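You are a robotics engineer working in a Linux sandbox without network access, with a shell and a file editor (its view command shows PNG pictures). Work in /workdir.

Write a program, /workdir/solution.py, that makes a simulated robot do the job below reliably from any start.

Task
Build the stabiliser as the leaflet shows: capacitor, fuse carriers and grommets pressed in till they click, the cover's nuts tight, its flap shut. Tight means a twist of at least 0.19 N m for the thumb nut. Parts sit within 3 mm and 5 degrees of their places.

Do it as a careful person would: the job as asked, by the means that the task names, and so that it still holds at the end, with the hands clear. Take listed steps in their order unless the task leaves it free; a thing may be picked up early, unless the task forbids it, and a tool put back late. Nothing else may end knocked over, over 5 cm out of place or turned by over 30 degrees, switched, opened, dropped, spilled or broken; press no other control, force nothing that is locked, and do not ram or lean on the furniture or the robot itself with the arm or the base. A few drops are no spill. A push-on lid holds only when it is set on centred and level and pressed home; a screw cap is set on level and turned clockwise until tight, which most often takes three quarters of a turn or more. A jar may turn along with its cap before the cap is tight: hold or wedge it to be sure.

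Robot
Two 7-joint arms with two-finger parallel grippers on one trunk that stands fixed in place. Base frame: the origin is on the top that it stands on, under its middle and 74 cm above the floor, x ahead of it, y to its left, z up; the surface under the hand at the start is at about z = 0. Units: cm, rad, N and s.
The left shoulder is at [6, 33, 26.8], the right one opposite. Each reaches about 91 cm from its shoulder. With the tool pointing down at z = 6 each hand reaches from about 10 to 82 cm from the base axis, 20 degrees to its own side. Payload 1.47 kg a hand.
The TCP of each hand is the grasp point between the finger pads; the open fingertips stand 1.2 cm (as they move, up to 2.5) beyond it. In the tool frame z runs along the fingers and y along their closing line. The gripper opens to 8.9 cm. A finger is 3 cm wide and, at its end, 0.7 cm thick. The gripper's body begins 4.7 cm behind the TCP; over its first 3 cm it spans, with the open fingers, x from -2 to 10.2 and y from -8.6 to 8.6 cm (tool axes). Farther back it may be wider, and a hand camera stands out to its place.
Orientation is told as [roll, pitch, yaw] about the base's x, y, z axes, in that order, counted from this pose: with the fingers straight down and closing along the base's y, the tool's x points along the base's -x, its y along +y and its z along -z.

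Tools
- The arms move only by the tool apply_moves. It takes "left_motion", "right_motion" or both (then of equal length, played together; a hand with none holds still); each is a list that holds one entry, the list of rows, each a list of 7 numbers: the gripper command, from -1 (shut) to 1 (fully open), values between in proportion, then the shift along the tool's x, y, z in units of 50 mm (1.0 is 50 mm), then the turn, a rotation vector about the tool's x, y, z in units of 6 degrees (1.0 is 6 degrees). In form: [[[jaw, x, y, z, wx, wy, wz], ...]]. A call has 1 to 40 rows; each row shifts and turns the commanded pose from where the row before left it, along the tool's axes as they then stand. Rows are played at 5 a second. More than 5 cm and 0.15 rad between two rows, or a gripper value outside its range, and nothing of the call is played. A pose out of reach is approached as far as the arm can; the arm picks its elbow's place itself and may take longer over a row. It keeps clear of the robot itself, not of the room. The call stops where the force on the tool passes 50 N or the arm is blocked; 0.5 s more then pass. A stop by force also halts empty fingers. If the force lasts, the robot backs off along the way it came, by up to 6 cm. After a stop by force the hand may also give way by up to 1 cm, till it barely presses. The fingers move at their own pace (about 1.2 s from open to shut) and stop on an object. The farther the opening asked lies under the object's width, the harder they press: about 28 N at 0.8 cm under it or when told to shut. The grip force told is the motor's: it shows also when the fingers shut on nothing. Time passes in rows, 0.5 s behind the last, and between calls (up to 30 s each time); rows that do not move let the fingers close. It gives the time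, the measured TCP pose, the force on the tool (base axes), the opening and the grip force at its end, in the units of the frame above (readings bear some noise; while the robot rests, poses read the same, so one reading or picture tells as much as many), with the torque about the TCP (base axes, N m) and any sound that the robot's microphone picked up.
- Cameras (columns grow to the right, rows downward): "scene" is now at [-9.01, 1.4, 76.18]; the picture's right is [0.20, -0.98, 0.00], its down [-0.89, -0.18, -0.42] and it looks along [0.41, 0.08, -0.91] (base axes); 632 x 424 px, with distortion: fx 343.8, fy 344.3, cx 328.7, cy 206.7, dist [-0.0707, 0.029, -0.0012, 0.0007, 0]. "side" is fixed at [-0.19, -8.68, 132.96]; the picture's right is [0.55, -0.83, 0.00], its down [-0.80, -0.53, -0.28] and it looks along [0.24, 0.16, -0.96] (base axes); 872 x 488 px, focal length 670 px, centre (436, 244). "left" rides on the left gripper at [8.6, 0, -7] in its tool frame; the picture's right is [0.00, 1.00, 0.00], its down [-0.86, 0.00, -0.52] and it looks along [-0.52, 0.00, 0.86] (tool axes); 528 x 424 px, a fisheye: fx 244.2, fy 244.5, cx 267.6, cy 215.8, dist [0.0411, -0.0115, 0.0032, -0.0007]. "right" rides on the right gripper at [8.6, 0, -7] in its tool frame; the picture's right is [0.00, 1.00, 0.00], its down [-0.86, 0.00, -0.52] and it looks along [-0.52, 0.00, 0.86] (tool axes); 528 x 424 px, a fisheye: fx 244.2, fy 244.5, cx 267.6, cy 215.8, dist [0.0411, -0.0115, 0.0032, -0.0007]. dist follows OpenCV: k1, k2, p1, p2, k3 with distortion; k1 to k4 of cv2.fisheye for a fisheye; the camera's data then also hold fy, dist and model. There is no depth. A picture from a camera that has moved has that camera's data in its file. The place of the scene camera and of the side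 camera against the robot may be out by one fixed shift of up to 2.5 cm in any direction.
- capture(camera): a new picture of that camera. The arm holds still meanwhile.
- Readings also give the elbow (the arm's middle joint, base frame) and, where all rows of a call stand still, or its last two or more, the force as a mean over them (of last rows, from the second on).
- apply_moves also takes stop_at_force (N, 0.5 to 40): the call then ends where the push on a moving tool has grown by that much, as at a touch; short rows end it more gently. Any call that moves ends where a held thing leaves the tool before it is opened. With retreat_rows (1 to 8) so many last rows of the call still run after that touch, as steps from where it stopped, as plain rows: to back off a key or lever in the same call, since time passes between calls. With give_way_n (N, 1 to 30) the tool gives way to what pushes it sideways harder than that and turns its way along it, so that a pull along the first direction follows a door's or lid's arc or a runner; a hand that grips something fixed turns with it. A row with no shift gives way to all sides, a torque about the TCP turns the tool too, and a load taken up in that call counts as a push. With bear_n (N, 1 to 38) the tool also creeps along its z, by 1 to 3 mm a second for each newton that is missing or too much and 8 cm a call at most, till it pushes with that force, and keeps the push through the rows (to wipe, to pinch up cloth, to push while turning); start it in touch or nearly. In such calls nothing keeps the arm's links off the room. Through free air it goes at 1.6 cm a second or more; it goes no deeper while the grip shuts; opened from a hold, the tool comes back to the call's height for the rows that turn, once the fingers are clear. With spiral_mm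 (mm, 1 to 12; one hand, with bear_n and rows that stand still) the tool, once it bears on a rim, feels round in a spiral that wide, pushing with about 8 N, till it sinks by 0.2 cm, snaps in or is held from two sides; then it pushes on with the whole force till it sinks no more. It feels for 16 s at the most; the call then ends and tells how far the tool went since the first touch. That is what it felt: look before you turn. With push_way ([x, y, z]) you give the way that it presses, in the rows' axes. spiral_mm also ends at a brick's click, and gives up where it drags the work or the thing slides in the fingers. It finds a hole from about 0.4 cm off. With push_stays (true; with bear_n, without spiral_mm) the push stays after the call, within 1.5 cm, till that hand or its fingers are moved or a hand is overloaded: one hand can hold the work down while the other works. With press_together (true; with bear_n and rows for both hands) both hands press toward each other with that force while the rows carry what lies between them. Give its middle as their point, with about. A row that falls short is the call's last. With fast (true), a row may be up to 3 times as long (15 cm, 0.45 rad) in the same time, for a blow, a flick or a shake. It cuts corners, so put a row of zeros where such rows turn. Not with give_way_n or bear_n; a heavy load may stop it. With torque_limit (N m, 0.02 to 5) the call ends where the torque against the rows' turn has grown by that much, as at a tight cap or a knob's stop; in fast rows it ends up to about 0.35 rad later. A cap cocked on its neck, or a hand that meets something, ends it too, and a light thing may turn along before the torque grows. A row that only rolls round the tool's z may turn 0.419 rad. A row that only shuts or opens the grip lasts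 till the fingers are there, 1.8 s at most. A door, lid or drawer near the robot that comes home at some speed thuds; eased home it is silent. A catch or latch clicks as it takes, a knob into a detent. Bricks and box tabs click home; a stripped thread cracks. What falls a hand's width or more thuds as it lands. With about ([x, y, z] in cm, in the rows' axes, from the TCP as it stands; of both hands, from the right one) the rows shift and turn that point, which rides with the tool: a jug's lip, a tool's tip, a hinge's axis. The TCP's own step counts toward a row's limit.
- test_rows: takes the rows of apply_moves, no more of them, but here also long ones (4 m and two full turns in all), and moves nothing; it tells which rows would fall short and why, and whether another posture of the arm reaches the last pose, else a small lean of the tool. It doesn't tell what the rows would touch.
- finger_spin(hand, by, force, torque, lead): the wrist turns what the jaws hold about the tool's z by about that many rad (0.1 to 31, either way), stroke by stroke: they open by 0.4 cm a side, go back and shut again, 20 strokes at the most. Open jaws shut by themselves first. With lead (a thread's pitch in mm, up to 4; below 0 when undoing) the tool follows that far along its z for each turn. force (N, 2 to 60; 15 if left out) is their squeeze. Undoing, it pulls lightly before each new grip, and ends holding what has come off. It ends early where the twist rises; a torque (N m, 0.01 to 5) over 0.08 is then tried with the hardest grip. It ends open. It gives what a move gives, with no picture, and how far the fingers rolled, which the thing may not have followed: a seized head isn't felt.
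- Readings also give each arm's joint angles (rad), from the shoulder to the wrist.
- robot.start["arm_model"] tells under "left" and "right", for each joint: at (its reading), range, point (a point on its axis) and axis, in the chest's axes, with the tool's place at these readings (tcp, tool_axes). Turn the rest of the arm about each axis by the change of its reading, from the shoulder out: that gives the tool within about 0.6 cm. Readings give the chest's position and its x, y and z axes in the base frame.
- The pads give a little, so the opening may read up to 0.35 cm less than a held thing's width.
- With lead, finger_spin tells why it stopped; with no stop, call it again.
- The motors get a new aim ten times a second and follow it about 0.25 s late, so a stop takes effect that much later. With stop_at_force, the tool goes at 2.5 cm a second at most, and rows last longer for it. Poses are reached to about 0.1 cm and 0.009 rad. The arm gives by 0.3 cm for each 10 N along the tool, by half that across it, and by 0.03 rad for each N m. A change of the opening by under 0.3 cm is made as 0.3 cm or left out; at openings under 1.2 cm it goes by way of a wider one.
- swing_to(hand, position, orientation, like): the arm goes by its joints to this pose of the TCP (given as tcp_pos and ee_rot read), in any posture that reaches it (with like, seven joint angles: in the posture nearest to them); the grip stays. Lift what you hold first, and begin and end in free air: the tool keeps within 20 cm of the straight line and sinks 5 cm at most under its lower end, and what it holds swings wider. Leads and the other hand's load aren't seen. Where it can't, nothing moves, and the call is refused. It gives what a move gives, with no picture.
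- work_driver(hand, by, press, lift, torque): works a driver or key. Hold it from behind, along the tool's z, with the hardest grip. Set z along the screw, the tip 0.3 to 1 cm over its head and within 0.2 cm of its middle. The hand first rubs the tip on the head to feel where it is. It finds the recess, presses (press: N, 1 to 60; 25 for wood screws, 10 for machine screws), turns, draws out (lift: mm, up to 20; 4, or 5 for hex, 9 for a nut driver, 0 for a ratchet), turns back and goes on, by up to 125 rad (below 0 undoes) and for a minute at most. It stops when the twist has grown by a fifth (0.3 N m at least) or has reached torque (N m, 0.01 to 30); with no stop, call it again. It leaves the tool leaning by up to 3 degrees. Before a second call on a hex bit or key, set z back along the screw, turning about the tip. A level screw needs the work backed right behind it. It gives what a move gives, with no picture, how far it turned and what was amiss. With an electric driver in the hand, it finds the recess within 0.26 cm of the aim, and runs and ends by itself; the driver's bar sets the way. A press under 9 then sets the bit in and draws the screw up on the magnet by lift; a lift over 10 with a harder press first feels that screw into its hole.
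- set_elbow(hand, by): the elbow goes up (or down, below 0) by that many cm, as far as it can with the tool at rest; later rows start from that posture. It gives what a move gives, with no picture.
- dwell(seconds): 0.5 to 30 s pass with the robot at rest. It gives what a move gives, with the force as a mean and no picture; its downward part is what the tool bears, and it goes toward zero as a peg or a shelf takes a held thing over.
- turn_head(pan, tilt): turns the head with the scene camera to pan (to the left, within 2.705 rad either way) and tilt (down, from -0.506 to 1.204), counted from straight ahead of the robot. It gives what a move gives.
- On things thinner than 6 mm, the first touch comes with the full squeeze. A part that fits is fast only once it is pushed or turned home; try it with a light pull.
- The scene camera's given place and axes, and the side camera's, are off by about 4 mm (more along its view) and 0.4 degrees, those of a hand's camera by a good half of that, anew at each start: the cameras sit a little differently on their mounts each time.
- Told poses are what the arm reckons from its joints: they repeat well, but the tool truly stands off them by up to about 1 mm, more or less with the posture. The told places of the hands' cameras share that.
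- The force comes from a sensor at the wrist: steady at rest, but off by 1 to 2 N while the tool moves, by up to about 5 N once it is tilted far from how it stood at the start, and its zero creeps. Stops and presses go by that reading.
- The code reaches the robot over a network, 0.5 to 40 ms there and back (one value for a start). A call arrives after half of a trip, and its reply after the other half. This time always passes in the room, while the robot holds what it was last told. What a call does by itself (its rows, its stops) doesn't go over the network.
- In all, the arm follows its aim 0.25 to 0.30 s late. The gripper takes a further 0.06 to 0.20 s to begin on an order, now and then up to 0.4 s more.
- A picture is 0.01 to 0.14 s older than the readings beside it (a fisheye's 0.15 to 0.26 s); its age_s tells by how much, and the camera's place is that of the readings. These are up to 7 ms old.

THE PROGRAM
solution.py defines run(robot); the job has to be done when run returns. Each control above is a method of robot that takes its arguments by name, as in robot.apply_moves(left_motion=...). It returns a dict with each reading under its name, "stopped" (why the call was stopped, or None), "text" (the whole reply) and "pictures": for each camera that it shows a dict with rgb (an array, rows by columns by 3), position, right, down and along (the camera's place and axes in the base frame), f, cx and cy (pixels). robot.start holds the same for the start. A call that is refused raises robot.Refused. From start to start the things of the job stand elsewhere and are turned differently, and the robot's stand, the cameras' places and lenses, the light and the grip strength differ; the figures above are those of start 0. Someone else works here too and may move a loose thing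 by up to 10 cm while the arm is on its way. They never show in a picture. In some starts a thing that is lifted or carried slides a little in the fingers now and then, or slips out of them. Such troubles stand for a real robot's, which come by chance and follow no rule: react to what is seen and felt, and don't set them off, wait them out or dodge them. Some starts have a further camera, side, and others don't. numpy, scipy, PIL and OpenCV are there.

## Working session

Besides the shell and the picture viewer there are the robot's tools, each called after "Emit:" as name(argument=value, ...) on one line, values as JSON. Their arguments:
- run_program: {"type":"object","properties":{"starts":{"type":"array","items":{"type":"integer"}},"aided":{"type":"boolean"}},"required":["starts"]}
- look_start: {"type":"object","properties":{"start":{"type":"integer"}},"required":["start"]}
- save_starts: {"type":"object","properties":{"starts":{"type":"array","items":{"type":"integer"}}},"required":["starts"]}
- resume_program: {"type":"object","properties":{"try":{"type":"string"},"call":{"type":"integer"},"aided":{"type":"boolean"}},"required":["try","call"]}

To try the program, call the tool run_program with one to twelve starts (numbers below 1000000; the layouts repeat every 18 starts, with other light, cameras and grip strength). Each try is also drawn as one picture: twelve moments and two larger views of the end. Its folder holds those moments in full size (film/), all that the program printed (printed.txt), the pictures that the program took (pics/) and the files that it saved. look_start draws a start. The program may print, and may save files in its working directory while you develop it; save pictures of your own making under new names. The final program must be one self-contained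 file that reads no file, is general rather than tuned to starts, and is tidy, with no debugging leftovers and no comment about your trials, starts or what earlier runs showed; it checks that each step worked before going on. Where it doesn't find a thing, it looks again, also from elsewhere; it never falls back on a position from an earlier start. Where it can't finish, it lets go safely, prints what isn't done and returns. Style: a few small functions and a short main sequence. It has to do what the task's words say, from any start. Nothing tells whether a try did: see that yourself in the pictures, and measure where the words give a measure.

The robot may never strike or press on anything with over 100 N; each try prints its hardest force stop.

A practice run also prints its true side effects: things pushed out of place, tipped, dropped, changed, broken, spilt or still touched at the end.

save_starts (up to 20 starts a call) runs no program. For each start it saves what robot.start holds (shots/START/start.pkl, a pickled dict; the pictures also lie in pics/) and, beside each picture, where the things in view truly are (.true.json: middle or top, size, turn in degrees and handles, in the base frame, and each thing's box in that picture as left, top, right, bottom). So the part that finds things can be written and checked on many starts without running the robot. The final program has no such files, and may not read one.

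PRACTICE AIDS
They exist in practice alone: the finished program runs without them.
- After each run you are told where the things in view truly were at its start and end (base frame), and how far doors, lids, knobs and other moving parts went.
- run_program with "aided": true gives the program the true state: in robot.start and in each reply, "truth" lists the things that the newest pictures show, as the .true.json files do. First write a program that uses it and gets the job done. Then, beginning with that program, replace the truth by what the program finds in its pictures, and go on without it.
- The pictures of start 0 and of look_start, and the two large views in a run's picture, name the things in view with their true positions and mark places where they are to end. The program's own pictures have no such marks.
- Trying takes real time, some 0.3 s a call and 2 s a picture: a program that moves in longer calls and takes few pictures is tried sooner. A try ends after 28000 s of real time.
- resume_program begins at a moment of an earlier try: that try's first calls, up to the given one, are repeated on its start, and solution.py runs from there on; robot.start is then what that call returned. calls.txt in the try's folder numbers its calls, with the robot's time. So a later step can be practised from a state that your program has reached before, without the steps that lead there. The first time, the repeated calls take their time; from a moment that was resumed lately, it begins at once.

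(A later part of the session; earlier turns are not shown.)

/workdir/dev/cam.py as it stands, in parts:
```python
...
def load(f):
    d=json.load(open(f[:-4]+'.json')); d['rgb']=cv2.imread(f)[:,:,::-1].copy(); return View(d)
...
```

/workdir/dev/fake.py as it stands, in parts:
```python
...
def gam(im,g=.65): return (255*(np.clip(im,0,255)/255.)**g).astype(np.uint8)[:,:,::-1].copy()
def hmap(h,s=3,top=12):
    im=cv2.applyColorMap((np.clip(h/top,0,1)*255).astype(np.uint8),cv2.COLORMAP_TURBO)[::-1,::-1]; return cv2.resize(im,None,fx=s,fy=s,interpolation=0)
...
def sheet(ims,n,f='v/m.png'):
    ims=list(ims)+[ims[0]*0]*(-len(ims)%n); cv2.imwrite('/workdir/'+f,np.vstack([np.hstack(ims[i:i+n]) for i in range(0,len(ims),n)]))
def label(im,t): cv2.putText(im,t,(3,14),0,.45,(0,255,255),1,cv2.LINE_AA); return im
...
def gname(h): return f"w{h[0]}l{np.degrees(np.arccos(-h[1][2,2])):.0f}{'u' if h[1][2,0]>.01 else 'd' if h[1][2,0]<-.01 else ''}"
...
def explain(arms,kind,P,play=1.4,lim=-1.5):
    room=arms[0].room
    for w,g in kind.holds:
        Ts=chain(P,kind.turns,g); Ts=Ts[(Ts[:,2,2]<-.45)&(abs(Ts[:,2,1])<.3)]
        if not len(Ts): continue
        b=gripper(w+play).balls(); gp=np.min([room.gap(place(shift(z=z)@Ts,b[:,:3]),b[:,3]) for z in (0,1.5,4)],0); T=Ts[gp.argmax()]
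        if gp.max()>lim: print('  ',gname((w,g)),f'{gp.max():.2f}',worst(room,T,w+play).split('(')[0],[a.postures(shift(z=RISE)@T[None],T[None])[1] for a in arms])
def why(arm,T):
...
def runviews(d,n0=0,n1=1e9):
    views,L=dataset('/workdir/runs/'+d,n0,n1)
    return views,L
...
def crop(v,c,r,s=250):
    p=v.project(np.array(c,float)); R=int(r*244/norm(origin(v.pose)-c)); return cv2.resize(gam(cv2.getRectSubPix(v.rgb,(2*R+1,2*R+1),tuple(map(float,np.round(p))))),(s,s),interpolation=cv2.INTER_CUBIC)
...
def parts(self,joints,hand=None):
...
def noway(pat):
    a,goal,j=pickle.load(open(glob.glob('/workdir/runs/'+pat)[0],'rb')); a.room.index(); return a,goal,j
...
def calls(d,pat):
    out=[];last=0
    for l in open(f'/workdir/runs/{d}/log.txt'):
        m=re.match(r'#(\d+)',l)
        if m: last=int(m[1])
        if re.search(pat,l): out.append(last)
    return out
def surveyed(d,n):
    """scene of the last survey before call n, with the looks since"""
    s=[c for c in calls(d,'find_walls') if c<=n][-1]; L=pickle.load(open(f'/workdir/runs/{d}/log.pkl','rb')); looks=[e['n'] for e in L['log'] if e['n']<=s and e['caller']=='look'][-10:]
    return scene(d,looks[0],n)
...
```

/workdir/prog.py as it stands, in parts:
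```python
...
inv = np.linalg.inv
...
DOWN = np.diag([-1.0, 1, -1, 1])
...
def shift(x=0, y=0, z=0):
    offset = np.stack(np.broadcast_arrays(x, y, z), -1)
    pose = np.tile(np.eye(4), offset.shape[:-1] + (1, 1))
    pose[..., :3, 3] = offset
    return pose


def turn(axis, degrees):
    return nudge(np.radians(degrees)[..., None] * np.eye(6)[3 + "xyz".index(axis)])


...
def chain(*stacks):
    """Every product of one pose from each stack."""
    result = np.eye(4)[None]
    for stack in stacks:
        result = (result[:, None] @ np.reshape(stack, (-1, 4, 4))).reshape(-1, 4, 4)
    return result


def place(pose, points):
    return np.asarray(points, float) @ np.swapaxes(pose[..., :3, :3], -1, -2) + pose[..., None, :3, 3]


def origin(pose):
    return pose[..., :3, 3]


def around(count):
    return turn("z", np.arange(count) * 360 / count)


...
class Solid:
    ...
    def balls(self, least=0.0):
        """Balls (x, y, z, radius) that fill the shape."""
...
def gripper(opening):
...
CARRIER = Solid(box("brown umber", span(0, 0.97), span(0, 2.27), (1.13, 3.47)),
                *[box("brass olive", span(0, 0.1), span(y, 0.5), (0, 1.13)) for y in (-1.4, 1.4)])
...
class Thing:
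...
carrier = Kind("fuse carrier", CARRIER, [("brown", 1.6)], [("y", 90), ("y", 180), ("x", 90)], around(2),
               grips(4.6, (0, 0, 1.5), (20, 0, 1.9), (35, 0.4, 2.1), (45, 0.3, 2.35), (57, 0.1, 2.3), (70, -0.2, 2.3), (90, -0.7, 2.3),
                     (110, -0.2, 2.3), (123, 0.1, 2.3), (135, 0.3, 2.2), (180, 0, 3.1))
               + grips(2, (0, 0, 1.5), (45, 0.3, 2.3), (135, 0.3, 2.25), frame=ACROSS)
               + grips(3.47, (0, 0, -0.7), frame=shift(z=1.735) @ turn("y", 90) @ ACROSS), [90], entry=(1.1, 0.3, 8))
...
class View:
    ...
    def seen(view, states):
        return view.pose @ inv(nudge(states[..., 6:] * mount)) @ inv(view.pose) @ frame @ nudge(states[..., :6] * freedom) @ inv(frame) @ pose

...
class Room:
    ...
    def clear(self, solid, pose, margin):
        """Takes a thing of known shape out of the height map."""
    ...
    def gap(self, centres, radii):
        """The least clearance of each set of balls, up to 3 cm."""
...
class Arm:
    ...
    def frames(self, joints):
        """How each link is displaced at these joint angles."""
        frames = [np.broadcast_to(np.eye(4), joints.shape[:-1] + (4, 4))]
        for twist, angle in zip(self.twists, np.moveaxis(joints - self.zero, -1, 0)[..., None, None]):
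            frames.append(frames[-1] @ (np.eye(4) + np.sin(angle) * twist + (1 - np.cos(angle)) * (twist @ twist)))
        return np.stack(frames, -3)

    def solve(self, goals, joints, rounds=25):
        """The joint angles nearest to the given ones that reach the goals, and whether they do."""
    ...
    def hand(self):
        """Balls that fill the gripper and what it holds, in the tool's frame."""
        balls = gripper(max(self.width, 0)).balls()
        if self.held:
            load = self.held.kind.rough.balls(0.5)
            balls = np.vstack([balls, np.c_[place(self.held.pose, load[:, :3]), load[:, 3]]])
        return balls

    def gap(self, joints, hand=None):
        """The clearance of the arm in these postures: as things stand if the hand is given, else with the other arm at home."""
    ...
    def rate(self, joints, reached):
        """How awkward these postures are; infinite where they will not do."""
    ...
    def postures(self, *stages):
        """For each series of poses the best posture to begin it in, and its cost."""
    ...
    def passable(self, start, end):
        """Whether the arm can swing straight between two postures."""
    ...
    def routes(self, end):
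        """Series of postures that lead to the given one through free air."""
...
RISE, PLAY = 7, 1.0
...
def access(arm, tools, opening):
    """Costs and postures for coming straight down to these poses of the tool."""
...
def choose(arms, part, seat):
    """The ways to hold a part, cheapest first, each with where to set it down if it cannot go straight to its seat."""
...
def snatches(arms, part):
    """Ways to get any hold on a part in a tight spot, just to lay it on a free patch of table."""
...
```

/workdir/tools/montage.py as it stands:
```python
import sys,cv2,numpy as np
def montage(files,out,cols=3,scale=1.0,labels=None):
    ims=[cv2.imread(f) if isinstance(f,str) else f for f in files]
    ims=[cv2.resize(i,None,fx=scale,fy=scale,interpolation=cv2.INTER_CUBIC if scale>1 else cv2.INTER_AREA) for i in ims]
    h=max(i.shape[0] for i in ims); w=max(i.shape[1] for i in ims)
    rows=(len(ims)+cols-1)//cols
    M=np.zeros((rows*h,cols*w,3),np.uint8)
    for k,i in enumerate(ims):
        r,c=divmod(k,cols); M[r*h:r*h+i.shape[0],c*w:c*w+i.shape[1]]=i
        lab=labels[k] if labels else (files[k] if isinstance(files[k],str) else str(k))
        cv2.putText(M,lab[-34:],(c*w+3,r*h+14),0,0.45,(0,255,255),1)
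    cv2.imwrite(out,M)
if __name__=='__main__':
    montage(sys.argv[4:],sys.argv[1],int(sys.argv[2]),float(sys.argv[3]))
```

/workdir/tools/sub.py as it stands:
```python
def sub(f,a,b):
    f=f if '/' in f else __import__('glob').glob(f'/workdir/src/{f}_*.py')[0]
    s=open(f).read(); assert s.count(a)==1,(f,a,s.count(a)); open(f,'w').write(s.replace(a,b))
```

```bash
cd /workdir; cat > /tmp/a.py <<'E'
from fake import *
room,arms,vs=surveyed('023_start17',300)
P=shift(3.9,23.9)@turn('z',90)@carrier.rests[1]; room.clear(CARRIER,P,.9)
for w,g in carrier.holds:
    if gname((w,g)) in('w4.6l110d','w4.6l135u','w4.6l123d'):
        Ts=chain(P,carrier.turns,g); T=Ts[Ts[:,2,2].argmin()]; print(gname((w,g)))
        for a in arms: why(a,T)
for a in arms:
  print(a.side)
  for tilt in (0,15,30,45,60):
    row=[]
    for az in range(180,390,30):
        T=chain(shift(3.9,23.9,2.6)@turn('z',az)@turn('y',tilt),around(12),DOWN@shift(z=-2.4))
        b=gripper(1).balls(); g=room.gap(place(T,b[:,:3]),b[:,3]); j,c=a.postures(T)
        row.append(f"{az}:{(g>0).sum()}/{((g>0)&np.isfinite(c)).sum()}")
    print(tilt,' '.join(row))
E
tools/py /tmp/a.py
```

```text
w4.6l110d
    left [ 1.71 -0.71 -0.02 -3.04  0.04  0.95  0.1 ] slack -2.98 room/wall/other/self [ 3.   46.78 27.08 -0.78]
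    left [ 1.46 -0.74  0.45 -3.05  0.42  1.   -0.13] slack -3.00 room/wall/other/self [ 3.   53.46 27.08 -1.8 ]
    left [ 1.95 -0.75 -0.47 -3.05 -0.35  0.99  0.33] slack -2.99 room/wall/other/self [ 3.   40.9  27.08 -1.22]
    left [ 1.13 -0.92  1.   -3.09  0.85  1.21 -0.41] slack -3.04 room/wall/other/self [ 3.   55.9  27.08 -3.18]
    left [ 2.28 -0.95 -1.05 -3.09 -0.83  1.19  0.64] slack -3.04 room/wall/other/self [ 3.   32.95 27.08 -0.88]
    right [ 1.61  0.49 -0.01  2.17 -0.06  0.14 -3.05] slack 0.00 room/wall/other/self [-3.94 18.58 -2.71 26.2 ]
    right [ 1.14  0.55  0.42  2.11 -0.81  0.24 -2.49] slack 0.57 room/wall/other/self [ 1.2  18.69 -2.71 23.5 ]
    right [ 2.09  0.55 -0.42  2.12  0.74  0.22  2.63] slack 0.43 room/wall/other/self [-8.28 15.43 -2.7  27.91]
    right [-1.03 -0.55  2.7   2.12  0.77  0.23  2.61] slack 0.35 room/wall/other/self [-8.29 18.69 -2.7  25.61]
    right [-2.03 -0.55 -2.7   2.11 -0.84  0.25 -2.47] slack 0.35 room/wall/other/self [ 1.32 15.81 -2.71 26.61]
w4.6l123d
    left [ 1.69 -0.3  -0.02  3.04  0.06  0.97  0.05] slack 0.12 room/wall/other/self [-0.06 48.43 21.16  2.58]
    left [ 1.21 -0.33  0.55  3.03  0.28  1.   -0.11] slack 0.13 room/wall/other/self [-0.06 53.6  21.16  2.43]
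    left [ 2.17 -0.34 -0.59  3.04 -0.17  0.98  0.23] slack 0.12 room/wall/other/self [-0.06 43.35 21.16  2.58]
    left [ 0.69 -0.6   1.22  3.    0.67  1.17 -0.42] slack 0.16 room/wall/other/self [-0.06 55.9  21.16  0.71]
    left [ 2.64 -0.6  -1.22  3.01 -0.57  1.11  0.54] slack 0.15 room/wall/other/self [-0.06 34.41 21.16  2.58]
    right [ 1.71  0.51 -0.12  2.33 -0.11 -0.27 -2.97] slack 0.08 room/wall/other/self [-5.23 17.92  1.58 23.81]
    right [ 1.78  0.52 -0.26  2.31 -0.43 -0.28 -2.67] slack 0.39 room/wall/other/self [-4.11 17.41  1.58 23.83]
    right [ 1.61  0.51  0.07  2.32  0.32 -0.27  2.9 ] slack 0.15 room/wall/other/self [-5.67 18.64  1.58 23.55]
    right [-1.55 -0.51 -3.04  2.31  0.39 -0.28  2.83] slack 0.02 room/wall/other/self [-5.91 18.69  1.58 24.99]
    right [-1.31 -0.53  2.8   2.28 -0.62 -0.29 -2.48] slack 0.26 room/wall/other/self [-4.26 18.69  1.58 21.74]
w4.6l135u
    left [ 1.67 -0.01 -0.02  2.85  0.07  1.08 -3.11] slack -0.06 room/wall/other/self [-4.48 49.33 16.63  0.76]
    left [ 1.06 -0.01  0.6   2.85  0.08  1.08 -3.12] slack -0.07 room/wall/other/self [-4.48 49.59 16.63  0.76]
    left [ 2.3  -0.01 -0.65  2.85  0.06  1.08 -3.1 ] slack -0.05 room/wall/other/self [-4.48 49.06 16.63  0.76]
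    left [ 0.66 -0.02  1.01  2.85  0.09  1.09 -3.13] slack -0.08 room/wall/other/self [-4.48 49.91 16.63  0.76]
    left [ 0.16 -0.25  1.58  2.84  0.33  1.13  2.94] slack 0.11 room/wall/other/self [-4.48 55.12 16.63  0.76]
    left [ 2.73 -0.02 -1.08  2.85  0.04  1.08 -3.09] slack -0.04 room/wall/other/self [-4.48 48.66 16.63  0.76]
    left [ 3.14 -0.23 -1.57  2.85 -0.19  1.1  -2.89] slack -0.08 room/wall/other/self [-4.48 42.34 16.63  0.76]
    right [ 1.45  0.62  0.23  2.4   0.23 -0.67 -0.22] slack 0.76 room/wall/other/self [-8.19 18.69 -0.24 20.22]
    right [ 1.8   0.61 -0.21  2.41 -0.06 -0.66  0.18] slack 0.75 room/wall/other/self [-5.71 17.27 -0.24 20.39]
    right [-0.94 -0.74  2.44  2.38 -0.42 -0.72  0.7 ] slack 0.61 room/wall/other/self [-6.59 18.69 -0.24 17.06]
    right [ 2.21  0.75 -0.72  2.38 -0.43 -0.72  0.71] slack 0.78 room/wall/other/self [-6.61 14.73 -0.24 20.82]
    right [-1.94 -0.68 -2.61  2.38  0.42 -0.72 -0.52] slack 0.44 room/wall/other/self [-7.23 16.4  -0.24 21.18]
left
0 180:0/0 210:0/0 240:0/0 270:0/0 300:0/0 330:0/0 360:0/0
15 180:0/0 210:8/0 240:10/0 270:10/0 300:8/0 330:0/0 360:0/0
30 180:9/0 210:11/0 240:11/10 270:11/10 300:11/0 330:10/0 360:0/0
45 180:10/10 210:12/11 240:12/0 270:12/0 300:12/11 330:10/10 360:2/0
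60 180:9/8 210:9/9 240:9/0 270:9/0 300:9/9 330:9/9 360:5/5
right
0 180:0/0 210:0/0 240:0/0 270:0/0 300:0/0 330:0/0 360:0/0
15 180:0/0 210:8/0 240:10/0 270:10/0 300:8/0 330:0/0 360:0/0
30 180:9/0 210:11/0 240:11/0 270:11/0 300:11/0 330:10/0 360:0/0
45 180:10/9 210:12/0 240:12/0 270:12/0 300:12/2 330:10/9 360:2/0
60 180:9/7 210:9/9 240:9/0 270:9/0 300:9/9 330:9/8 360:5/4
```

```bash
cd /workdir; cat > /tmp/a.py <<'E'
from fake import *
import time
for f in sorted(glob.glob('/workdir/runs/023_start1[17]/noway*')+glob.glob('/workdir/runs/023_start1/noway*')+glob.glob('/workdir/runs/023_start8/noway*'))[::2]:
    a,goal,j=noway(f[14:]); t=time.time()
    p=parts(a,np.array([a.joints,j])); r=next(a.routes(j),None)
    T=a.frames(np.array([a.joints,j]))[:,7]@a.tool
    print(f[18:-4],a.side[0],'H' if a.held else '',origin(T).round().ravel(),j.round(1),{k:v.round(1).tolist() for k,v in p.items() if v.min()<1},r and len(r),f'{time.time()-t:.1f}')
E
tools/py /tmp/a.py | sed 's/  */ /g'
```

```text
start1/noway1_178 l [11. 17. 10. -2. 20. 7.] [ 1.5 -0.5 1.3 2.8 0.1 1.2 2.5] {} None 1.8
start1/noway3_179 r [ 26. -33. 50. -2. 20. 7.] [-0.4 -0.9 2.2 1.7 -0. 1.1 1.9] {} None 1.6
start1/noway5_179 l [34. 41. 50. 1. 17. 9.] [ 1.6 -0.4 0.6 2.8 -0. 1.2 2.7] {} None 1.2
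start11/noway1_341 r H [19. -8. 10. 31. 3. 15.] [ 0.7 -0.2 0.3 2.6 1.7 0.4 1.1] {'room': [0.8, 3.0]} 2 1.2
start11/noway3_425 r [20. -7. 12. 19. -8. 10.] [ 1.2 -0.4 0.4 3. -1. 0.8 2.3] {'room': [3.0, 0.9]} 3 1.2
start17/noway10_340 l [34. 33. 50. -6. 24. 14.] [ 1.7 -0.6 1.1 2.7 0.2 1.5 2.5] {} None 1.6
start17/noway12_340 l [34. 33. 50. -5. 19. 14.] [ 1.2 -0.5 1.2 2.6 0.1 1.5 2.7] {} None 1.7
start17/noway2_295 r [11. 20. 8. -3. 20. 8.] [-0.2 -0.8 2.1 2.1 -0.2 0.6 1.7] {'room': [3.0, 0.6], 'other': [0.1, 2.6]} None 1.4
start17/noway4_338 r [11. 20. 8. -4. 24. 8.] [-0.5 -1. 2.2 1.5 0. 1.2 1.9] {'other': [0.1, 1.3]} None 1.4
start17/noway6_340 r [ 26. -33. 50. -3. 20. 8.] [-0.2 -0.8 2.1 2.1 -0.2 0.6 1.7] {'room': [3.0, 0.1]} None 1.5
start17/noway8_340 r [ 26. -33. 50. -5. 19. 14.] [-0.1 -0.7 2. 2.1 -0.3 0.7 1.7] {} None 1.5
start8/noway10_779 l [34. 33. 50. 32. 13. 24.] [ 0.4 -0.3 0.1 2.3 0.3 1.4 -2.3] {'other': [7.5, -7.9]} None 1.2
start8/noway12_779 l [34. 33. 50. 31. 14. 34.] [ 0.3 -0.6 0. 2.3 0.4 1.5 -1.8] {'other': [7.5, -7.4]} None 1.2
start8/noway2_771 l [34. 33. 50. 50. 33. 24.] [-0. -0.1 0. 2.1 -0. 1.1 2.1] {'other': [6.3, -0.4]} None 1.7
start8/noway4_779 l [34. 33. 50. 24. 7. 24.] [ 1.1 -0.5 0.1 2.5 -0.4 1.2 1.9] {'other': [7.5, -5.4]} None 1.7
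start8/noway6_779 l [34. 33. 50. 31. 14. 24.] [ 0.3 -0.6 0. 2.5 0.4 1.3 -1.9] {'other': [7.5, -8.6]} None 1.2
start8/noway8_779 l [34. 33. 50. 33. 10. 24.] [ 0.6 -0.1 -0.1 2.1 0.2 1.5 -2.6] {'other': [7.5, -4.8]} None 1.2
```

```bash
cd /workdir; sed -n '/^#338 /,/^#343 /p;/^#421 /,/^#427 /p' runs/023_start11/log.txt | cut -c1-200 | grep -E "swing|TROUBLE|apply"; sed -n '/^#760 /,/^#773 /p' runs/023_start8/log.txt | cut -c1-220 | grep -E "swing|TROUBLE|apply"; grep -h REFUSED runs/02[13]*/log.txt | cut -c1-260 | head -12
```

```text
#338 apply r t=594.9 p=[18.94, -8.08, 7.87] F=[0.0, 0.5, -0.3] w=5.59    
#339 apply r t=597.6 p=[18.89, -8.05, 2.88] F=[-0.3, 0.4, -0.2] w=5.59  {'stop_at_force': 8}  
#340 apply r t=599.4 p=[18.89, -8.06, 2.89] F=[-0.2, 0.4, 0.2] w=4.6    
#341 apply r t=601.3 p=[18.94, -8.02, 9.93] F=[0.3, 0.8, -0.6] w=4.6    
  TROUBLE NoWay the arm finds no free way < ['travel', 'travel', 'first_of']
  TROUBLE NoWay no arm can get there < ['first_of', 'carry', 'offer']
#342 apply r t=604.5 p=[18.92, -8.09, 15.97] F=[-0.3, 0.7, -0.8] w=4.6    
#343 swing r t=605.7 p=[18.87, -8.13, 9.87] F=[-0.1, 0.8, -0.6] w=4.6 dq=0.03 q=[ 0.97 -0.51  0.65  3.   -0.85  0.67  2.2 ]   
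#423 swing r t=740.3 p=[20.18, -6.93, 12.17] F=[0.5, 0.4, -0.2] w=5.59 dq=0.01 q=[ 1.06 -0.44  0.01  2.79  0.01  0.79  2.12]   
  TROUBLE NoWay the arm finds no free way < ['travel', 'travel', 'first_of']
  TROUBLE NoWay no arm can get there < ['first_of', 'pick', 'fetch']
#426 apply r t=744.8 p=[20.16, -6.92, 16.05] F=[0.3, 0.7, -0.2] w=5.59    
#427 swing r t=750.5 p=[33.98, -33.01, 49.98] F=[0.5, 0.8, -0.1] w=5.59 dq=0.04 q=[ 0.04 -0.48 -0.02  1.69 -0.01  1.93 -2.34]   
#762 swing r t=1500.2 p=[32.32, -39.5, 24.12] F=[-0.3, 1.5, -0.9] w=5.59 dq=0.03 q=[-0.13 -0.42  0.07  2.39 -0.19  1.5   2.59]   
#765 swing r t=1507.8 p=[17.04, -15.98, 24.04] F=[-0.7, 1.9, -1.2] w=5.59 dq=0.01 q=[ 0.66 -0.72  0.02  2.6   0.26  1.58 -2.51]   
#768 swing r t=1516.6 p=[46.24, 17.42, 22.23] F=[0.0, 0.1, -1.6] w=5.59 dq=0.00 q=[ 1.09  0.52  0.04  1.51 -0.85  1.15  1.03]   
#769 swing r t=1518.2 p=[44.68, 29.71, 7.52] F=[0.0, 0.7, -2.5] w=5.59 dq=0.01 q=[ 1.19  0.96 -0.01  1.21 -0.98  0.9   1.8 ]   
  TROUBLE NoWay the arm finds no free way < ['travel', 'travel', 'park']
  TROUBLE NoWay the arm finds no free way < ['travel', 'travel', 'first_of']
#772 swing r t=1524.1 p=[44.8, 25.89, 8.41] F=[0.3, 0.8, -1.9] w=5.59 dq=0.01 q=[ 0.53  0.81  0.64  1.66 -1.73  0.65  1.75]   
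#2051 swing_to REFUSED it found no way there; nothing moved {'position': array([23.15,  5.17, 15.37]), 'like': array([ 0.86, -0.28,  0.26,  2.72,  1.67,  0.4 , -2.  ])}
#100 swing_to REFUSED it found no way there; nothing moved {'position': array([24.63, -5.93, 15.29]), 'like': array([ 0.49, -0.23,  0.12,  2.56,  0.67,  1.14,  0.84])}
#184 swing_to REFUSED it found no way there; nothing moved {'position': array([ 8.26, 22.36,  7.18]), 'like': array([-0.34,  0.19,  1.57,  2.73, -0.11,  1.36, -1.54])}
#194 swing_to REFUSED it found no way there; nothing moved {'position': array([13.99, 18.2 , 15.17]), 'like': array([-0.36,  0.44,  1.45,  2.39, -0.19,  1.77, -0.48])}
#195 swing_to REFUSED it found no way there; nothing moved {'position': array([13.99, 18.2 , 15.17]), 'like': array([-0.36,  0.44,  1.45,  2.39, -0.19,  1.77, -0.48])}
#196 swing_to REFUSED it found no way there; nothing moved {'position': array([13.99, 18.2 , 15.17]), 'like': array([-0.36,  0.44,  1.45,  2.39, -0.19,  1.77, -0.48])}
#197 swing_to REFUSED it found no way there; nothing moved {'position': array([13.99, 18.2 , 15.17]), 'like': array([-0.36,  0.44,  1.45,  2.39, -0.19,  1.77, -0.48])}
#198 swing_to REFUSED it found no way there; nothing moved {'position': array([13.99, 18.2 , 15.17]), 'like': array([-0.36,  0.44,  1.45,  2.39, -0.19,  1.77, -0.48])}
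#199 swing_to REFUSED it found no way there; nothing moved {'position': array([13.99, 18.2 , 15.17]), 'like': array([-0.36,  0.44,  1.45,  2.39, -0.19,  1.77, -0.48])}
#301 swing_to REFUSED it found no way there; nothing moved {'position': array([31.57,  7.09, 15.27]), 'like': array([ 1.2 ,  0.23, -0.12,  2.05, -0.42,  1.52, -0.5 ])}
#695 swing_to REFUSED it found no way there; nothing moved {'position': array([26.31, 13.85, 15.28]), 'like': array([ 0.3 , -0.75,  0.08,  2.99,  0.85,  0.93,  1.29])}
#723 swing_to REFUSED it found no way there; nothing moved {'position': array([23.52, -9.88,  9.74]), 'like': array([ 0.49,  0.29,  0.34,  2.31,  1.17,  0.97, -2.45])}
```

```bash
cd /workdir; cat > /tmp/a.py <<'E'
from fake import *
import time
keep=[];seen=[]
for f in sorted(glob.glob('/workdir/runs/02[013]*/noway*')):
    try: a,goal,j=noway(f[14:])
    except Exception as e: continue
    a.room.random=np.random.default_rng(0); a.room.setbacks=0
    try: g=a.gap(np.array([a.joints,j]),a.hand())
    except Exception as e: print(f,e); continue
    key=np.r_[a.joints,j]
    if g.min()>-.2 and all(abs(key-k).max()>.3 for k in seen):
        seen.append(key); keep.append(f[14:])
print(len(keep)); pickle.dump(keep,open('/tmp/noways.pkl','wb'))
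E
tools/py /tmp/a.py | tail -3
cat > /tmp/bench.py <<'E'
from fake import *
import time
def bench(name,seeds=(0,)):
    out='';T=0;n=0
    for f in pickle.load(open('/tmp/noways.pkl','rb')):
        a,goal,j=noway(f)
        for s in seeds:
            a.room.random=np.random.default_rng(s); t=time.time(); r=next(a.routes(j),None); T+=time.time()-t; out+=str(len(r)) if r else '.'; n+=1
    print(name,out,n-out.count('.'),'/',n,f'{T/n:.1f}s',flush=True)
if __name__=='__main__': bench('now')
E
tools/py /tmp/bench.py; python -c "
import pickle; print([f[4:].replace('start','').replace('/noway',':')[:-4] for f in pickle.load(open('/tmp/noways.pkl','rb'))])"
```

```text
19
now 3.................3 2 / 19 1.4s
['1:1_178', '1:3_179', '1:4_179', '1:5_179', '11:1_341', '11:2_386', '14:1_780', '14:2_826', '14:3_827', '17:10_340', '17:11_340', '17:12_340', '17:1_295', '17:2_295', '17:3_335', '17:4_338', '17:6_340', '17:9_340', '8:11_779']
```

```bash
cd /workdir; PYTHONPATH=tools python - <<'E'
from sub import sub
sub('h','''    tips = shift(np.array([[0], [-0.8], [0.8]]), 0, [0.45 - depth, max(0.45 - depth, -0.2)])
''','''    leans, low = np.array([0, -20, 20, -33, 33, -45, 45]), 0.35 - depth
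    slant = np.sin(np.radians(leans))
    tips = chain(shift(np.array([[0], [-0.8], [0.8]]), 0, [low, max(low, -0.3)]), shift(-0.8 * slant, 0, 1.5 * abs(slant)) @ turn("y", leans))
''')
sub('h','''heading, tips, turn("y", [0, -25, 25]), DOWN @''','''heading, tips, DOWN @''')
E
cat > /tmp/a.py <<'E'
from fake import *
import time
room,arms,vs=surveyed('023_start17',300)
for kind,P in((carrier,shift(3.9,23.9)@turn('z',90)@carrier.rests[1]),(nut,shift(.8,-18.7))):
    room.clear(kind.solid,P,.9); part=Thing(kind,P); t=time.time()
    W=snatches(arms,part); print(kind.name,time.time()-t)
    if kind is nut: W=[(c,a,(w,g@np.eye(4)),t) for c,a,(w,g),t in choose(arms,part,room.unit.pose@shift(9.57,0,6.9))]+W
    for c,a,(w,g),_ in W:
        if not np.isfinite(c): continue
        Ts=chain(P,kind.turns if kind is nut else np.eye(4),g); cost,j=access(a,Ts,w+PLAY); k=cost.argmin(); T=Ts[k]; t=time.time(); r=next(a.routes(j[k]),None)
        print(f'{c:.1f}',a.side,f'w{w:.1f}',T[:3,2],T[:3,0],j[k],r and len(r),f'{time.time()-t:.1f}')
E
tools/py /tmp/a.py
```

```text
fuse carrier 1.4438414573669434
7.5 left w5.0 [ 0.27  0.47 -0.84] [-0.42 -0.73 -0.54] [ 1.56 -0.68  0.47  2.98  0.16  1.37 -0.32] 3 0.6
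7.5 left w4.8 [-0.14  0.53 -0.84] [ 0.22 -0.81 -0.54] [ 1.49 -0.6   0.02  2.97  0.11  1.34  0.13] 1 0.0
7.7 left w5.0 [-0.35  0.61 -0.71] [ 0.35 -0.61 -0.71] [ 1.27 -0.38  0.03  2.88  0.19  1.41  0.14] 1 0.0
7.9 left w5.1 [ 0.39  0.39 -0.84] [-0.59 -0.59 -0.54] [ 2.11 -0.61  0.03  2.98 -0.11  1.34 -0.17] None 1.2
8.0 left w4.8 [ 0.14  0.53 -0.84] [-0.22 -0.81 -0.54] [ 1.41 -0.66  0.46  2.96  0.21  1.38 -0.23] 3 0.8
8.1 left w4.8 [ 0.61  0.35 -0.71] [-0.61 -0.35 -0.71] [ 1.74 -0.49  0.66  2.9   0.02  1.39 -0.4 ] None 1.3
thumb nut 3.6019561290740967
6.4 right w2.5 [ 0.43 -0.25 -0.87] [-0.75  0.43 -0.5 ] [ 1.63 -0.59  0.64  2.89  0.1   1.22 -0.57] None 1.2
6.8 right w2.5 [ 0.43 -0.25 -0.87] [ 0.75 -0.43  0.5 ] [ 1.63 -0.59  0.64  2.89  0.1   1.22  2.57] None 1.6
7.1 right w2.5 [-0.61 -0.35 -0.71] [-0.61 -0.35  0.71] [ 1.29 -0.38 -0.13  2.9   0.42  1.3  -2.74] 1 0.0
7.4 left w2.5 [-0.61 -0.35 -0.71] [-0.61 -0.35  0.71] [ 1.13  0.27  0.33  2.26  1.21  0.68 -2.19] 2 0.2
4.9 right w3.0 [ 0.47 -0.27 -0.84] [-0.73  0.42 -0.54] [ 1.63 -0.51  0.65  2.85  0.04  1.24 -0.51] None 1.2
4.9 right w3.1 [-0.39 -0.39 -0.84] [-0.59 -0.59  0.54] [ 1.36 -0.54  0.05  2.93  0.36  1.26 -2.74] 1 0.0
5.0 right w3.1 [-0.39 -0.39 -0.84] [ 0.59  0.59 -0.54] [ 1.36 -0.54  0.05  2.93  0.36  1.26  0.4 ] 1 0.0
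5.0 right w2.8 [-0.39 -0.39 -0.84] [ 0.59  0.59 -0.54] [ 1.35 -0.54  0.05  2.93  0.36  1.26  0.41] 1 0.0
5.3 right w3.0 [ 0.47 -0.27 -0.84] [ 0.73 -0.42  0.54] [ 1.48 -0.58  0.81  2.84  0.14  1.25  2.54] None 1.7
5.3 right w2.8 [-0.68 -0.18 -0.71] [-0.68 -0.18  0.71] [ 0.95 -0.51  0.08  3.    0.56  1.34 -2.72] 1 0.0
```

```bash
cd /workdir; cat > /tmp/a.py <<'E'
import sys; sys.path.insert(0,'/tmp')
from bench import *
def mk(offs,N=600,lim=2.8,M=300,sc=1,back=()):
    def web(self, end):
        ends, random = np.array([self.joints, end]), self.room.random
        tools = self.frames(ends)[:, 7] @ self.tool
        anchors = np.vstack([self.solve(shift(x,0,z) @ tools, ends)[0] for x,z in offs] +[self.solve( tools@shift(z=-b), ends)[0] for b in back]+ [self.home])
        (first, second), (share, scale) = random.choice(anchors, (2, N)), random.random((2, N, 1))
        scatter = sc*scale * random.normal(size=(N, 7)) * [0.5, 0.4, 0.5, 0.4, 0.3, 0.4, 0.3]
        nodes = np.vstack([anchors, first + share * (second - first) + scatter])
        gaps, costs = self.gap(nodes, self.hand()), self.rate(nodes, True)
        gaps[:2], costs[:2] = 3, 0
        usable = np.flatnonzero((gaps > 0.3) & (costs < lim))[:M]
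        nodes, tolls = nodes[usable], 0.1 + np.maximum(1.5 - gaps[usable], 0) + 0.05 * costs[usable]
        return nodes, (nodes[:, None] - nodes) ** 2 @ [1, 1, 0.6, 0.6, 0.2, 0.3, 0.05] + tolls[:, None] + tolls
    Arm.web=web
base=[(0,0),(0,4),(0,10),(0,18)]
mk(base+[(8,3),(16,8)]); bench('fwd')
mk(base+[(8,3),(16,8)],back=(5,10)); bench('fwd back')
mk(base+[(5,1),(10,3),(18,8)],lim=4); bench('fwd3 lim4')
mk(base,lim=4); bench('lim4')
E
tools/py /tmp/a.py
```

```text
fwd 2...32...2......... 4 / 19 1.4s
fwd back ....32............. 2 / 19 1.5s
fwd3 lim4 2...32...3......... 4 / 19 1.1s
lim4 3.................3 2 / 19 1.4s
```

```bash
cd /workdir; cat > /tmp/a.py <<'E'
import sys; sys.path.insert(0,'/tmp')
from bench import *
def mk(offs,N=600,lim=2.8,M=300,sc=1,mode=0,pw=1):
    def web(self, end):
        ends, random = np.array([self.joints, end]), self.room.random
        tools = self.frames(ends)[:, 7] @ self.tool
        anchors = np.vstack([self.solve(shift(x,0,z) @ tools, ends)[0] for x,z in offs] + [self.home])
        (first, second), (share, scale) = random.choice(anchors, (2, N)), random.random((2, N, 1))
        if mode==1: share=random.beta(.5,.5,(N,7))
        if mode==2: share=random.beta(.5,.5,(N,3))[:,[0,1,1,1,1,1,2]]
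        scatter = sc*scale**pw * random.normal(size=(N, 7)) * [0.5, 0.4, 0.5, 0.4, 0.3, 0.4, 0.3]
        nodes = np.vstack([anchors, first + share * (second - first) + scatter])
        gaps, costs = self.gap(nodes, self.hand()), self.rate(nodes, True)
        gaps[:2], costs[:2] = 3, 0
        usable = np.flatnonzero((gaps > 0.3) & (costs < lim))[:M]
        nodes, tolls = nodes[usable], 0.1 + np.maximum(1.5 - gaps[usable], 0) + 0.05 * costs[usable]
        return nodes, (nodes[:, None] - nodes) ** 2 @ [1, 1, 0.6, 0.6, 0.2, 0.3, 0.05] + tolls[:, None] + tolls
    Arm.web=web
base=[(0,0),(0,4),(0,10),(0,18),(8,3),(16,8)]
mk(base,mode=2); bench('m2')
mk(base,mode=2,lim=4,sc=.6); bench('m2 lim4 .6')
mk(base,mode=1,lim=4,sc=.6); bench('m1 lim4 .6')
a,goal,j=noway('023_start1/noway5_179.pkl')
for d in np.linspace(0,1,6):
    q=j.copy(); q[0]-=d; T=a.frames(q)[7]@a.tool; print(q,origin(T),{k:v.round(1)[0] for k,v in parts(a,q[None]).items()},a.rate(q[None],True),a.passable(j,q))
E
tools/py /tmp/a.py
```

```text
m2 ....32...2......... 3 / 19 1.2s
m2 lim4 .6 ....32...2......... 3 / 19 1.2s
m1 lim4 .6 3....2...2........2 4 / 19 1.0s
[ 1.58 -0.37  0.65  2.82 -0.05  1.16  2.68] [ 0.55 16.61  8.6 ] {'room': np.float64(3.0), 'wall': np.float64(52.6), 'other': np.float64(22.1), 'self': np.float64(6.0), 'hand': np.float64(3.0)} [0.83] True
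[ 1.38 -0.37  0.65  2.82 -0.05  1.16  2.68] [ 3.92 15.85  8.6 ] {'room': np.float64(-2.4), 'wall': np.float64(49.4), 'other': np.float64(17.6), 'self': np.float64(6.0), 'hand': np.float64(2.7)} [inf] False
[ 1.18 -0.37  0.65  2.82 -0.05  1.16  2.68] [ 7.37 15.78  8.6 ] {'room': np.float64(-4.9), 'wall': np.float64(47.2), 'other': np.float64(14.1), 'self': np.float64(6.0), 'hand': np.float64(2.0)} [inf] False
[ 0.98 -0.37  0.65  2.82 -0.05  1.16  2.68] [10.77 16.4   8.6 ] {'room': np.float64(-4.3), 'wall': np.float64(46.3), 'other': np.float64(12.8), 'self': np.float64(6.0), 'hand': np.float64(3.0)} [inf] False
[ 0.78 -0.37  0.65  2.82 -0.05  1.16  2.68] [13.97 17.67  8.6 ] {'room': np.float64(1.1), 'wall': np.float64(46.5), 'other': np.float64(14.1), 'self': np.float64(6.0), 'hand': np.float64(3.0)} [1.52] False
[ 0.58 -0.37  0.65  2.82 -0.05  1.16  2.68] [16.86 19.56  8.6 ] {'room': np.float64(3.0), 'wall': np.float64(48.0), 'other': np.float64(17.5), 'self': np.float64(6.0), 'hand': np.float64(2.5)} [0.75] False
```

```bash
cd /workdir; sed -n '/INJECT drop grommet/,/OFFER/p' runs/023_start14/log.txt | grep -E "refine.*grommet|choose|flush|TROUBLE|snatches" | cut -c1-190 | head -12;  sed -n '/INJECT drop grommet/,/OFFER/p' runs/023_start14/log.txt | grep -E "refine.*grommet|choose|flush|TROUBLE|snatches" | cut -c1-190 | tail -6; sed -n '/STEP press_in fuse carrier call 720/,$p' runs/023_start8/log.txt | grep -E "refine.*carrier|choose|flush|TROUBLE|snatches" | cut -c1-190 | sed -n 8,20p
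```

```text
  TROUBLE Trouble the part slipped out of the fingers (injected) < ['off', 'press_in', 'attempt']
  refine [0.0s] grommet c=[25.71  9.56  1.2 ] yaw=-15.5 up=[-0. -0.  1.] share=0.88 moved=[ 0.03 -0.    0.  ] [-0.   0.  -0.5] truth [25.7, 9.5, 1.2] yaw 164.0 tilt 0
  flush_edge [0.0s] up=[-0. -0.  1.] truth [25.7, 9.5, 1.2] yaw 164.0 tilt 0
  choose [2.4s] NONE
  snatches [1.4s] SNATCH 1.5 right w1.3; 1.8 right w1.3; 1.9 right w1.7
  refine [0.0s] grommet c=[17.1   7.96  1.2 ] yaw=165.6 up=[0. 0. 1.] share=0.91 moved=[-0.02 -0.   -0.  ] [-0.   0.  -1.1] truth [17.1, 7.9, 1.2] yaw 165.0 tilt 0
  flush_edge [0.0s] up=[0. 0. 1.] truth [17.1, 7.9, 1.2] yaw 165.0 tilt 0
  choose [2.3s] NONE
  snatches [1.2s] SNATCH 1.5 right w1.3; 1.7 right w1.3; 1.9 right w1.7
  refine [0.0s] grommet c=[28.91 12.14  1.2 ] yaw=-60.1 up=[ 0. -0.  1.] share=0.90 moved=[0.05 0.01 0.  ] [-0.   0.   0.1] truth [28.9, 12.1, 1.2] yaw 120.0 tilt 0
  flush_edge [0.0s] up=[ 0. -0.  1.] truth [28.9, 12.1, 1.2] yaw 120.0 tilt 0
  choose [2.4s] NONE
  TROUBLE Trouble no grip suits the grommet < ['fetch', 'press_in', 'attempt']
  refine [0.0s] grommet c=[28.96 12.03  1.2 ] yaw=90.8 up=[-0.  0.  1.] share=0.85 moved=[ 0.02  0.01 -0.  ] [-0.   0.  -2.4] truth [29.0, 12.0, 1.2] yaw 90.0 tilt 0
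  flush_edge [0.0s] up=[-0.  0.  1.] truth [29.0, 12.0, 1.2] yaw 90.0 tilt 0
  choose [0.5s] 0.6 right w1.27 lean0 cam0.0 ; 0.6 right w1.27 lean0 cam0.0 ; 1.2 left w1.27 lean0 cam0.0 ; 1.2 left w1.27 lean0 cam0.0 
  refine [0.0s] grommet c=[28.96 12.03  1.2 ] yaw=90.3 up=[-0.  0.  1.] share=0.86 moved=[-0.   -0.01  0.  ] [-0.   0.  -0.5] truth [29.0, 12.0, 1.2] yaw 90.0 tilt 0
  refine [0.0s] grommet c=[ 32.1  -11.43  13.42] yaw=-175.6 up=[-0.02 -0.    1.  ] share=0.71 moved=[-0.16  0.    0.07] [-0.2 -1.4  0. ] truth [31.9, -11.5, 13.5] yaw -175.0 tilt 0
  choose [0.4s] 3.7 right w4.6 lean35 cam0.6 ; 4.2 right w4.6 lean45 cam0.7 ; 5.7 left w4.6 lean35 cam0.6 ; 6.4 left w4.6 lean45 cam0.7 
  TROUBLE Trouble the fuse carrier has moved < ['pick', 'fetch', 'press_in']
  TROUBLE NoWay the arm finds no free way < ['travel', 'travel', 'park']
  TROUBLE NoWay the arm finds no free way < ['travel', 'travel', 'first_of']
  TROUBLE NoWay the arm finds no free way < ['travel', 'travel', 'park']
  TROUBLE NoWay the arm finds no free way < ['travel', 'travel', 'first_of']
  TROUBLE NoWay the arm finds no free way < ['travel', 'travel', 'park']
  TROUBLE NoWay the arm finds no free way < ['travel', 'travel', 'first_of']
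  TROUBLE NoWay the arm finds no free way < ['travel', 'travel', 'park']
  TROUBLE NoWay the arm finds no free way < ['travel', 'travel', 'first_of']
  TROUBLE NoWay the arm finds no free way < ['travel', 'travel', 'park']
  TROUBLE NoWay the arm finds no free way < ['travel', 'travel', 'first_of']
  refine [0.0s] fuse carrier c=[51.98 -7.63  2.25] yaw=-157.2 up=[-0.14  0.17  0.98] share=0.15 moved=[ 0.07 -0.18 -0.22] [-8.4  0.3  2.4] truth [31.0, -4.2, 2.6] yaw -137.0 tilt 180
```

```bash
cd /workdir; cat > /tmp/a.py <<'E'
from fake import *
d='023_start14'; n=calls(d,'choose.*NONE')[0]; print(n)
room,arms,vs=surveyed(d,n)
explain(arms,grommet,room.unit.pose@shift(1.4,-4.9,3.3),1.0,-9)
im=hmap(room.height,4,28); 
v=vs[5:10]
cv2.imwrite('/workdir/v/m.png',np.hstack([im[:,300:1000],np.vstack([cv2.resize(gam(x.rgb),(375,300)) for x in (v[0],v[4])])]))
E
tools/py /tmp/a.py
```

```text
344
   w1.27l0 -0.19 -0.11 ball [0.   1.76 0.42 0.62] at [ 30.16 -13.37   6.08]  [array([0.39]), array([0.67])]
   w1.27l0 -0.19 -0.11 ball [0.   1.76 0.42 0.62] at [ 30.16 -13.37   6.08]  [array([0.39]), array([0.67])]
   w1.27l20u -0.22 -0.18 ball [ 0.   -1.76  0.42  0.62] at [ 30.77 -13.32   6.16]  [array([0.23]), array([0.82])]
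   w1.27l20d -0.22 -0.18 ball [0.   1.76 0.42 0.62] at [ 30.77 -13.32   6.16]  [array([0.43]), array([0.36])]
   w1.27l33u -0.15 -0.15 ball [0.88 1.76 1.07 0.62] at [ 30.21 -13.36   6.08]  [array([0.99]), array([2.04])]
   w1.27l33d -0.19 -0.19 ball [ 9.  -0.  -8.   2.2] at [ 16.89 -12.65   8.3 ]  [array([0.74]), array([1.81])]
   w1.27l45u -0.08 -0.08 ball [1.15 1.48 2.04 0.35] at [ 30.52 -13.06   5.74]  [array([inf]), array([inf])]
   w1.27l45d -0.28 -0.28 ball [ 0.88  1.76 -0.23  0.62] at [ 32.8  -13.16   5.91]  [array([inf]), array([inf])]
   w2.4l0 -0.73 -0.73 ball [0.   2.33 0.35 0.63] at [ 27.7  -11.8    6.13]  [array([0.26]), array([0.82])]
   w2.4l0 -0.73 -0.73 ball [ 0.   -2.33  0.35  0.63] at [ 27.7  -11.8    6.13]  [array([1.03]), array([0.55])]
   w2.4l25u -0.62 -0.62 ball [ 0.87 -2.33  0.35  0.63] at [ 32.33 -11.32   6.5 ]  [array([1.35]), array([0.92])]
   w2.4l25d -0.62 -0.62 ball [-0.87 -2.33  0.35  0.63] at [ 27.69 -11.69   6.5 ]  [array([1.58]), array([0.32])]
   w2.4l45u -0.42 -0.42 ball [-0.87  2.33  0.35  0.63] at [27.48 -9.08  5.49]  [array([1.12]), array([1.18])]
   w2.4l45d -0.42 -0.42 ball [ 0.87 -2.33  0.35  0.63] at [27.48 -9.08  5.49]  [array([1.27]), array([0.35])]
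```

View /workdir/v/m.png

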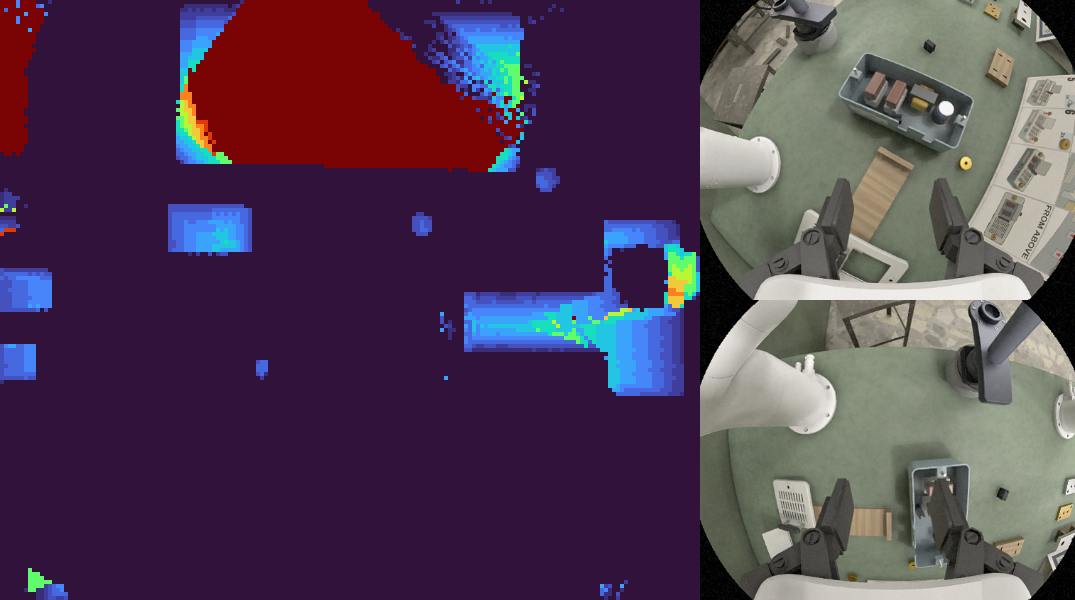

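```bash
cd /workdir; cat > /tmp/a.py <<'E'
from fake import *
ims=[]
for d in ('023_start1','023_start14'):
    for n in calls(d,'INCASE')[:1]:
        views,L=runviews(d,n-4,n)
        for v in views[-2:]:
            c=place(v.unit,[[0,0,3]])[0]
            ims.append(label(crop(v,c,13,500),f'{d} {v.n}'))
            print([(place(inv(v.unit),[t['centre']])[0],t['tilt']) for t in v.truth if 'grommet' in t['name']],place(inv(v.unit),[origin(v.pose)]))
sheet(ims,2)
E
tools/py /tmp/a.py
```

```text
[(array([ 1.23, -3.37,  2.  ]), 90), (array([ 1.37, -4.84,  4.5 ]), 0)] [[-5.07 -0.12 23.72]]
[(array([ 1.23, -3.37,  2.  ]), 90), (array([ 1.37, -4.84,  4.5 ]), 0)] [[ 4.91 -0.15 23.65]]
[(array([-1.53, 16.52,  1.2 ]), 0), (array([ 4.87, 11.68,  1.2 ]), 0)] [[-5.33  0.14 23.49]]
[(array([-1.53, 16.52,  1.2 ]), 0), (array([ 4.87, 11.68,  1.2 ]), 0)] [[ 4.83  0.24 23.49]]
```

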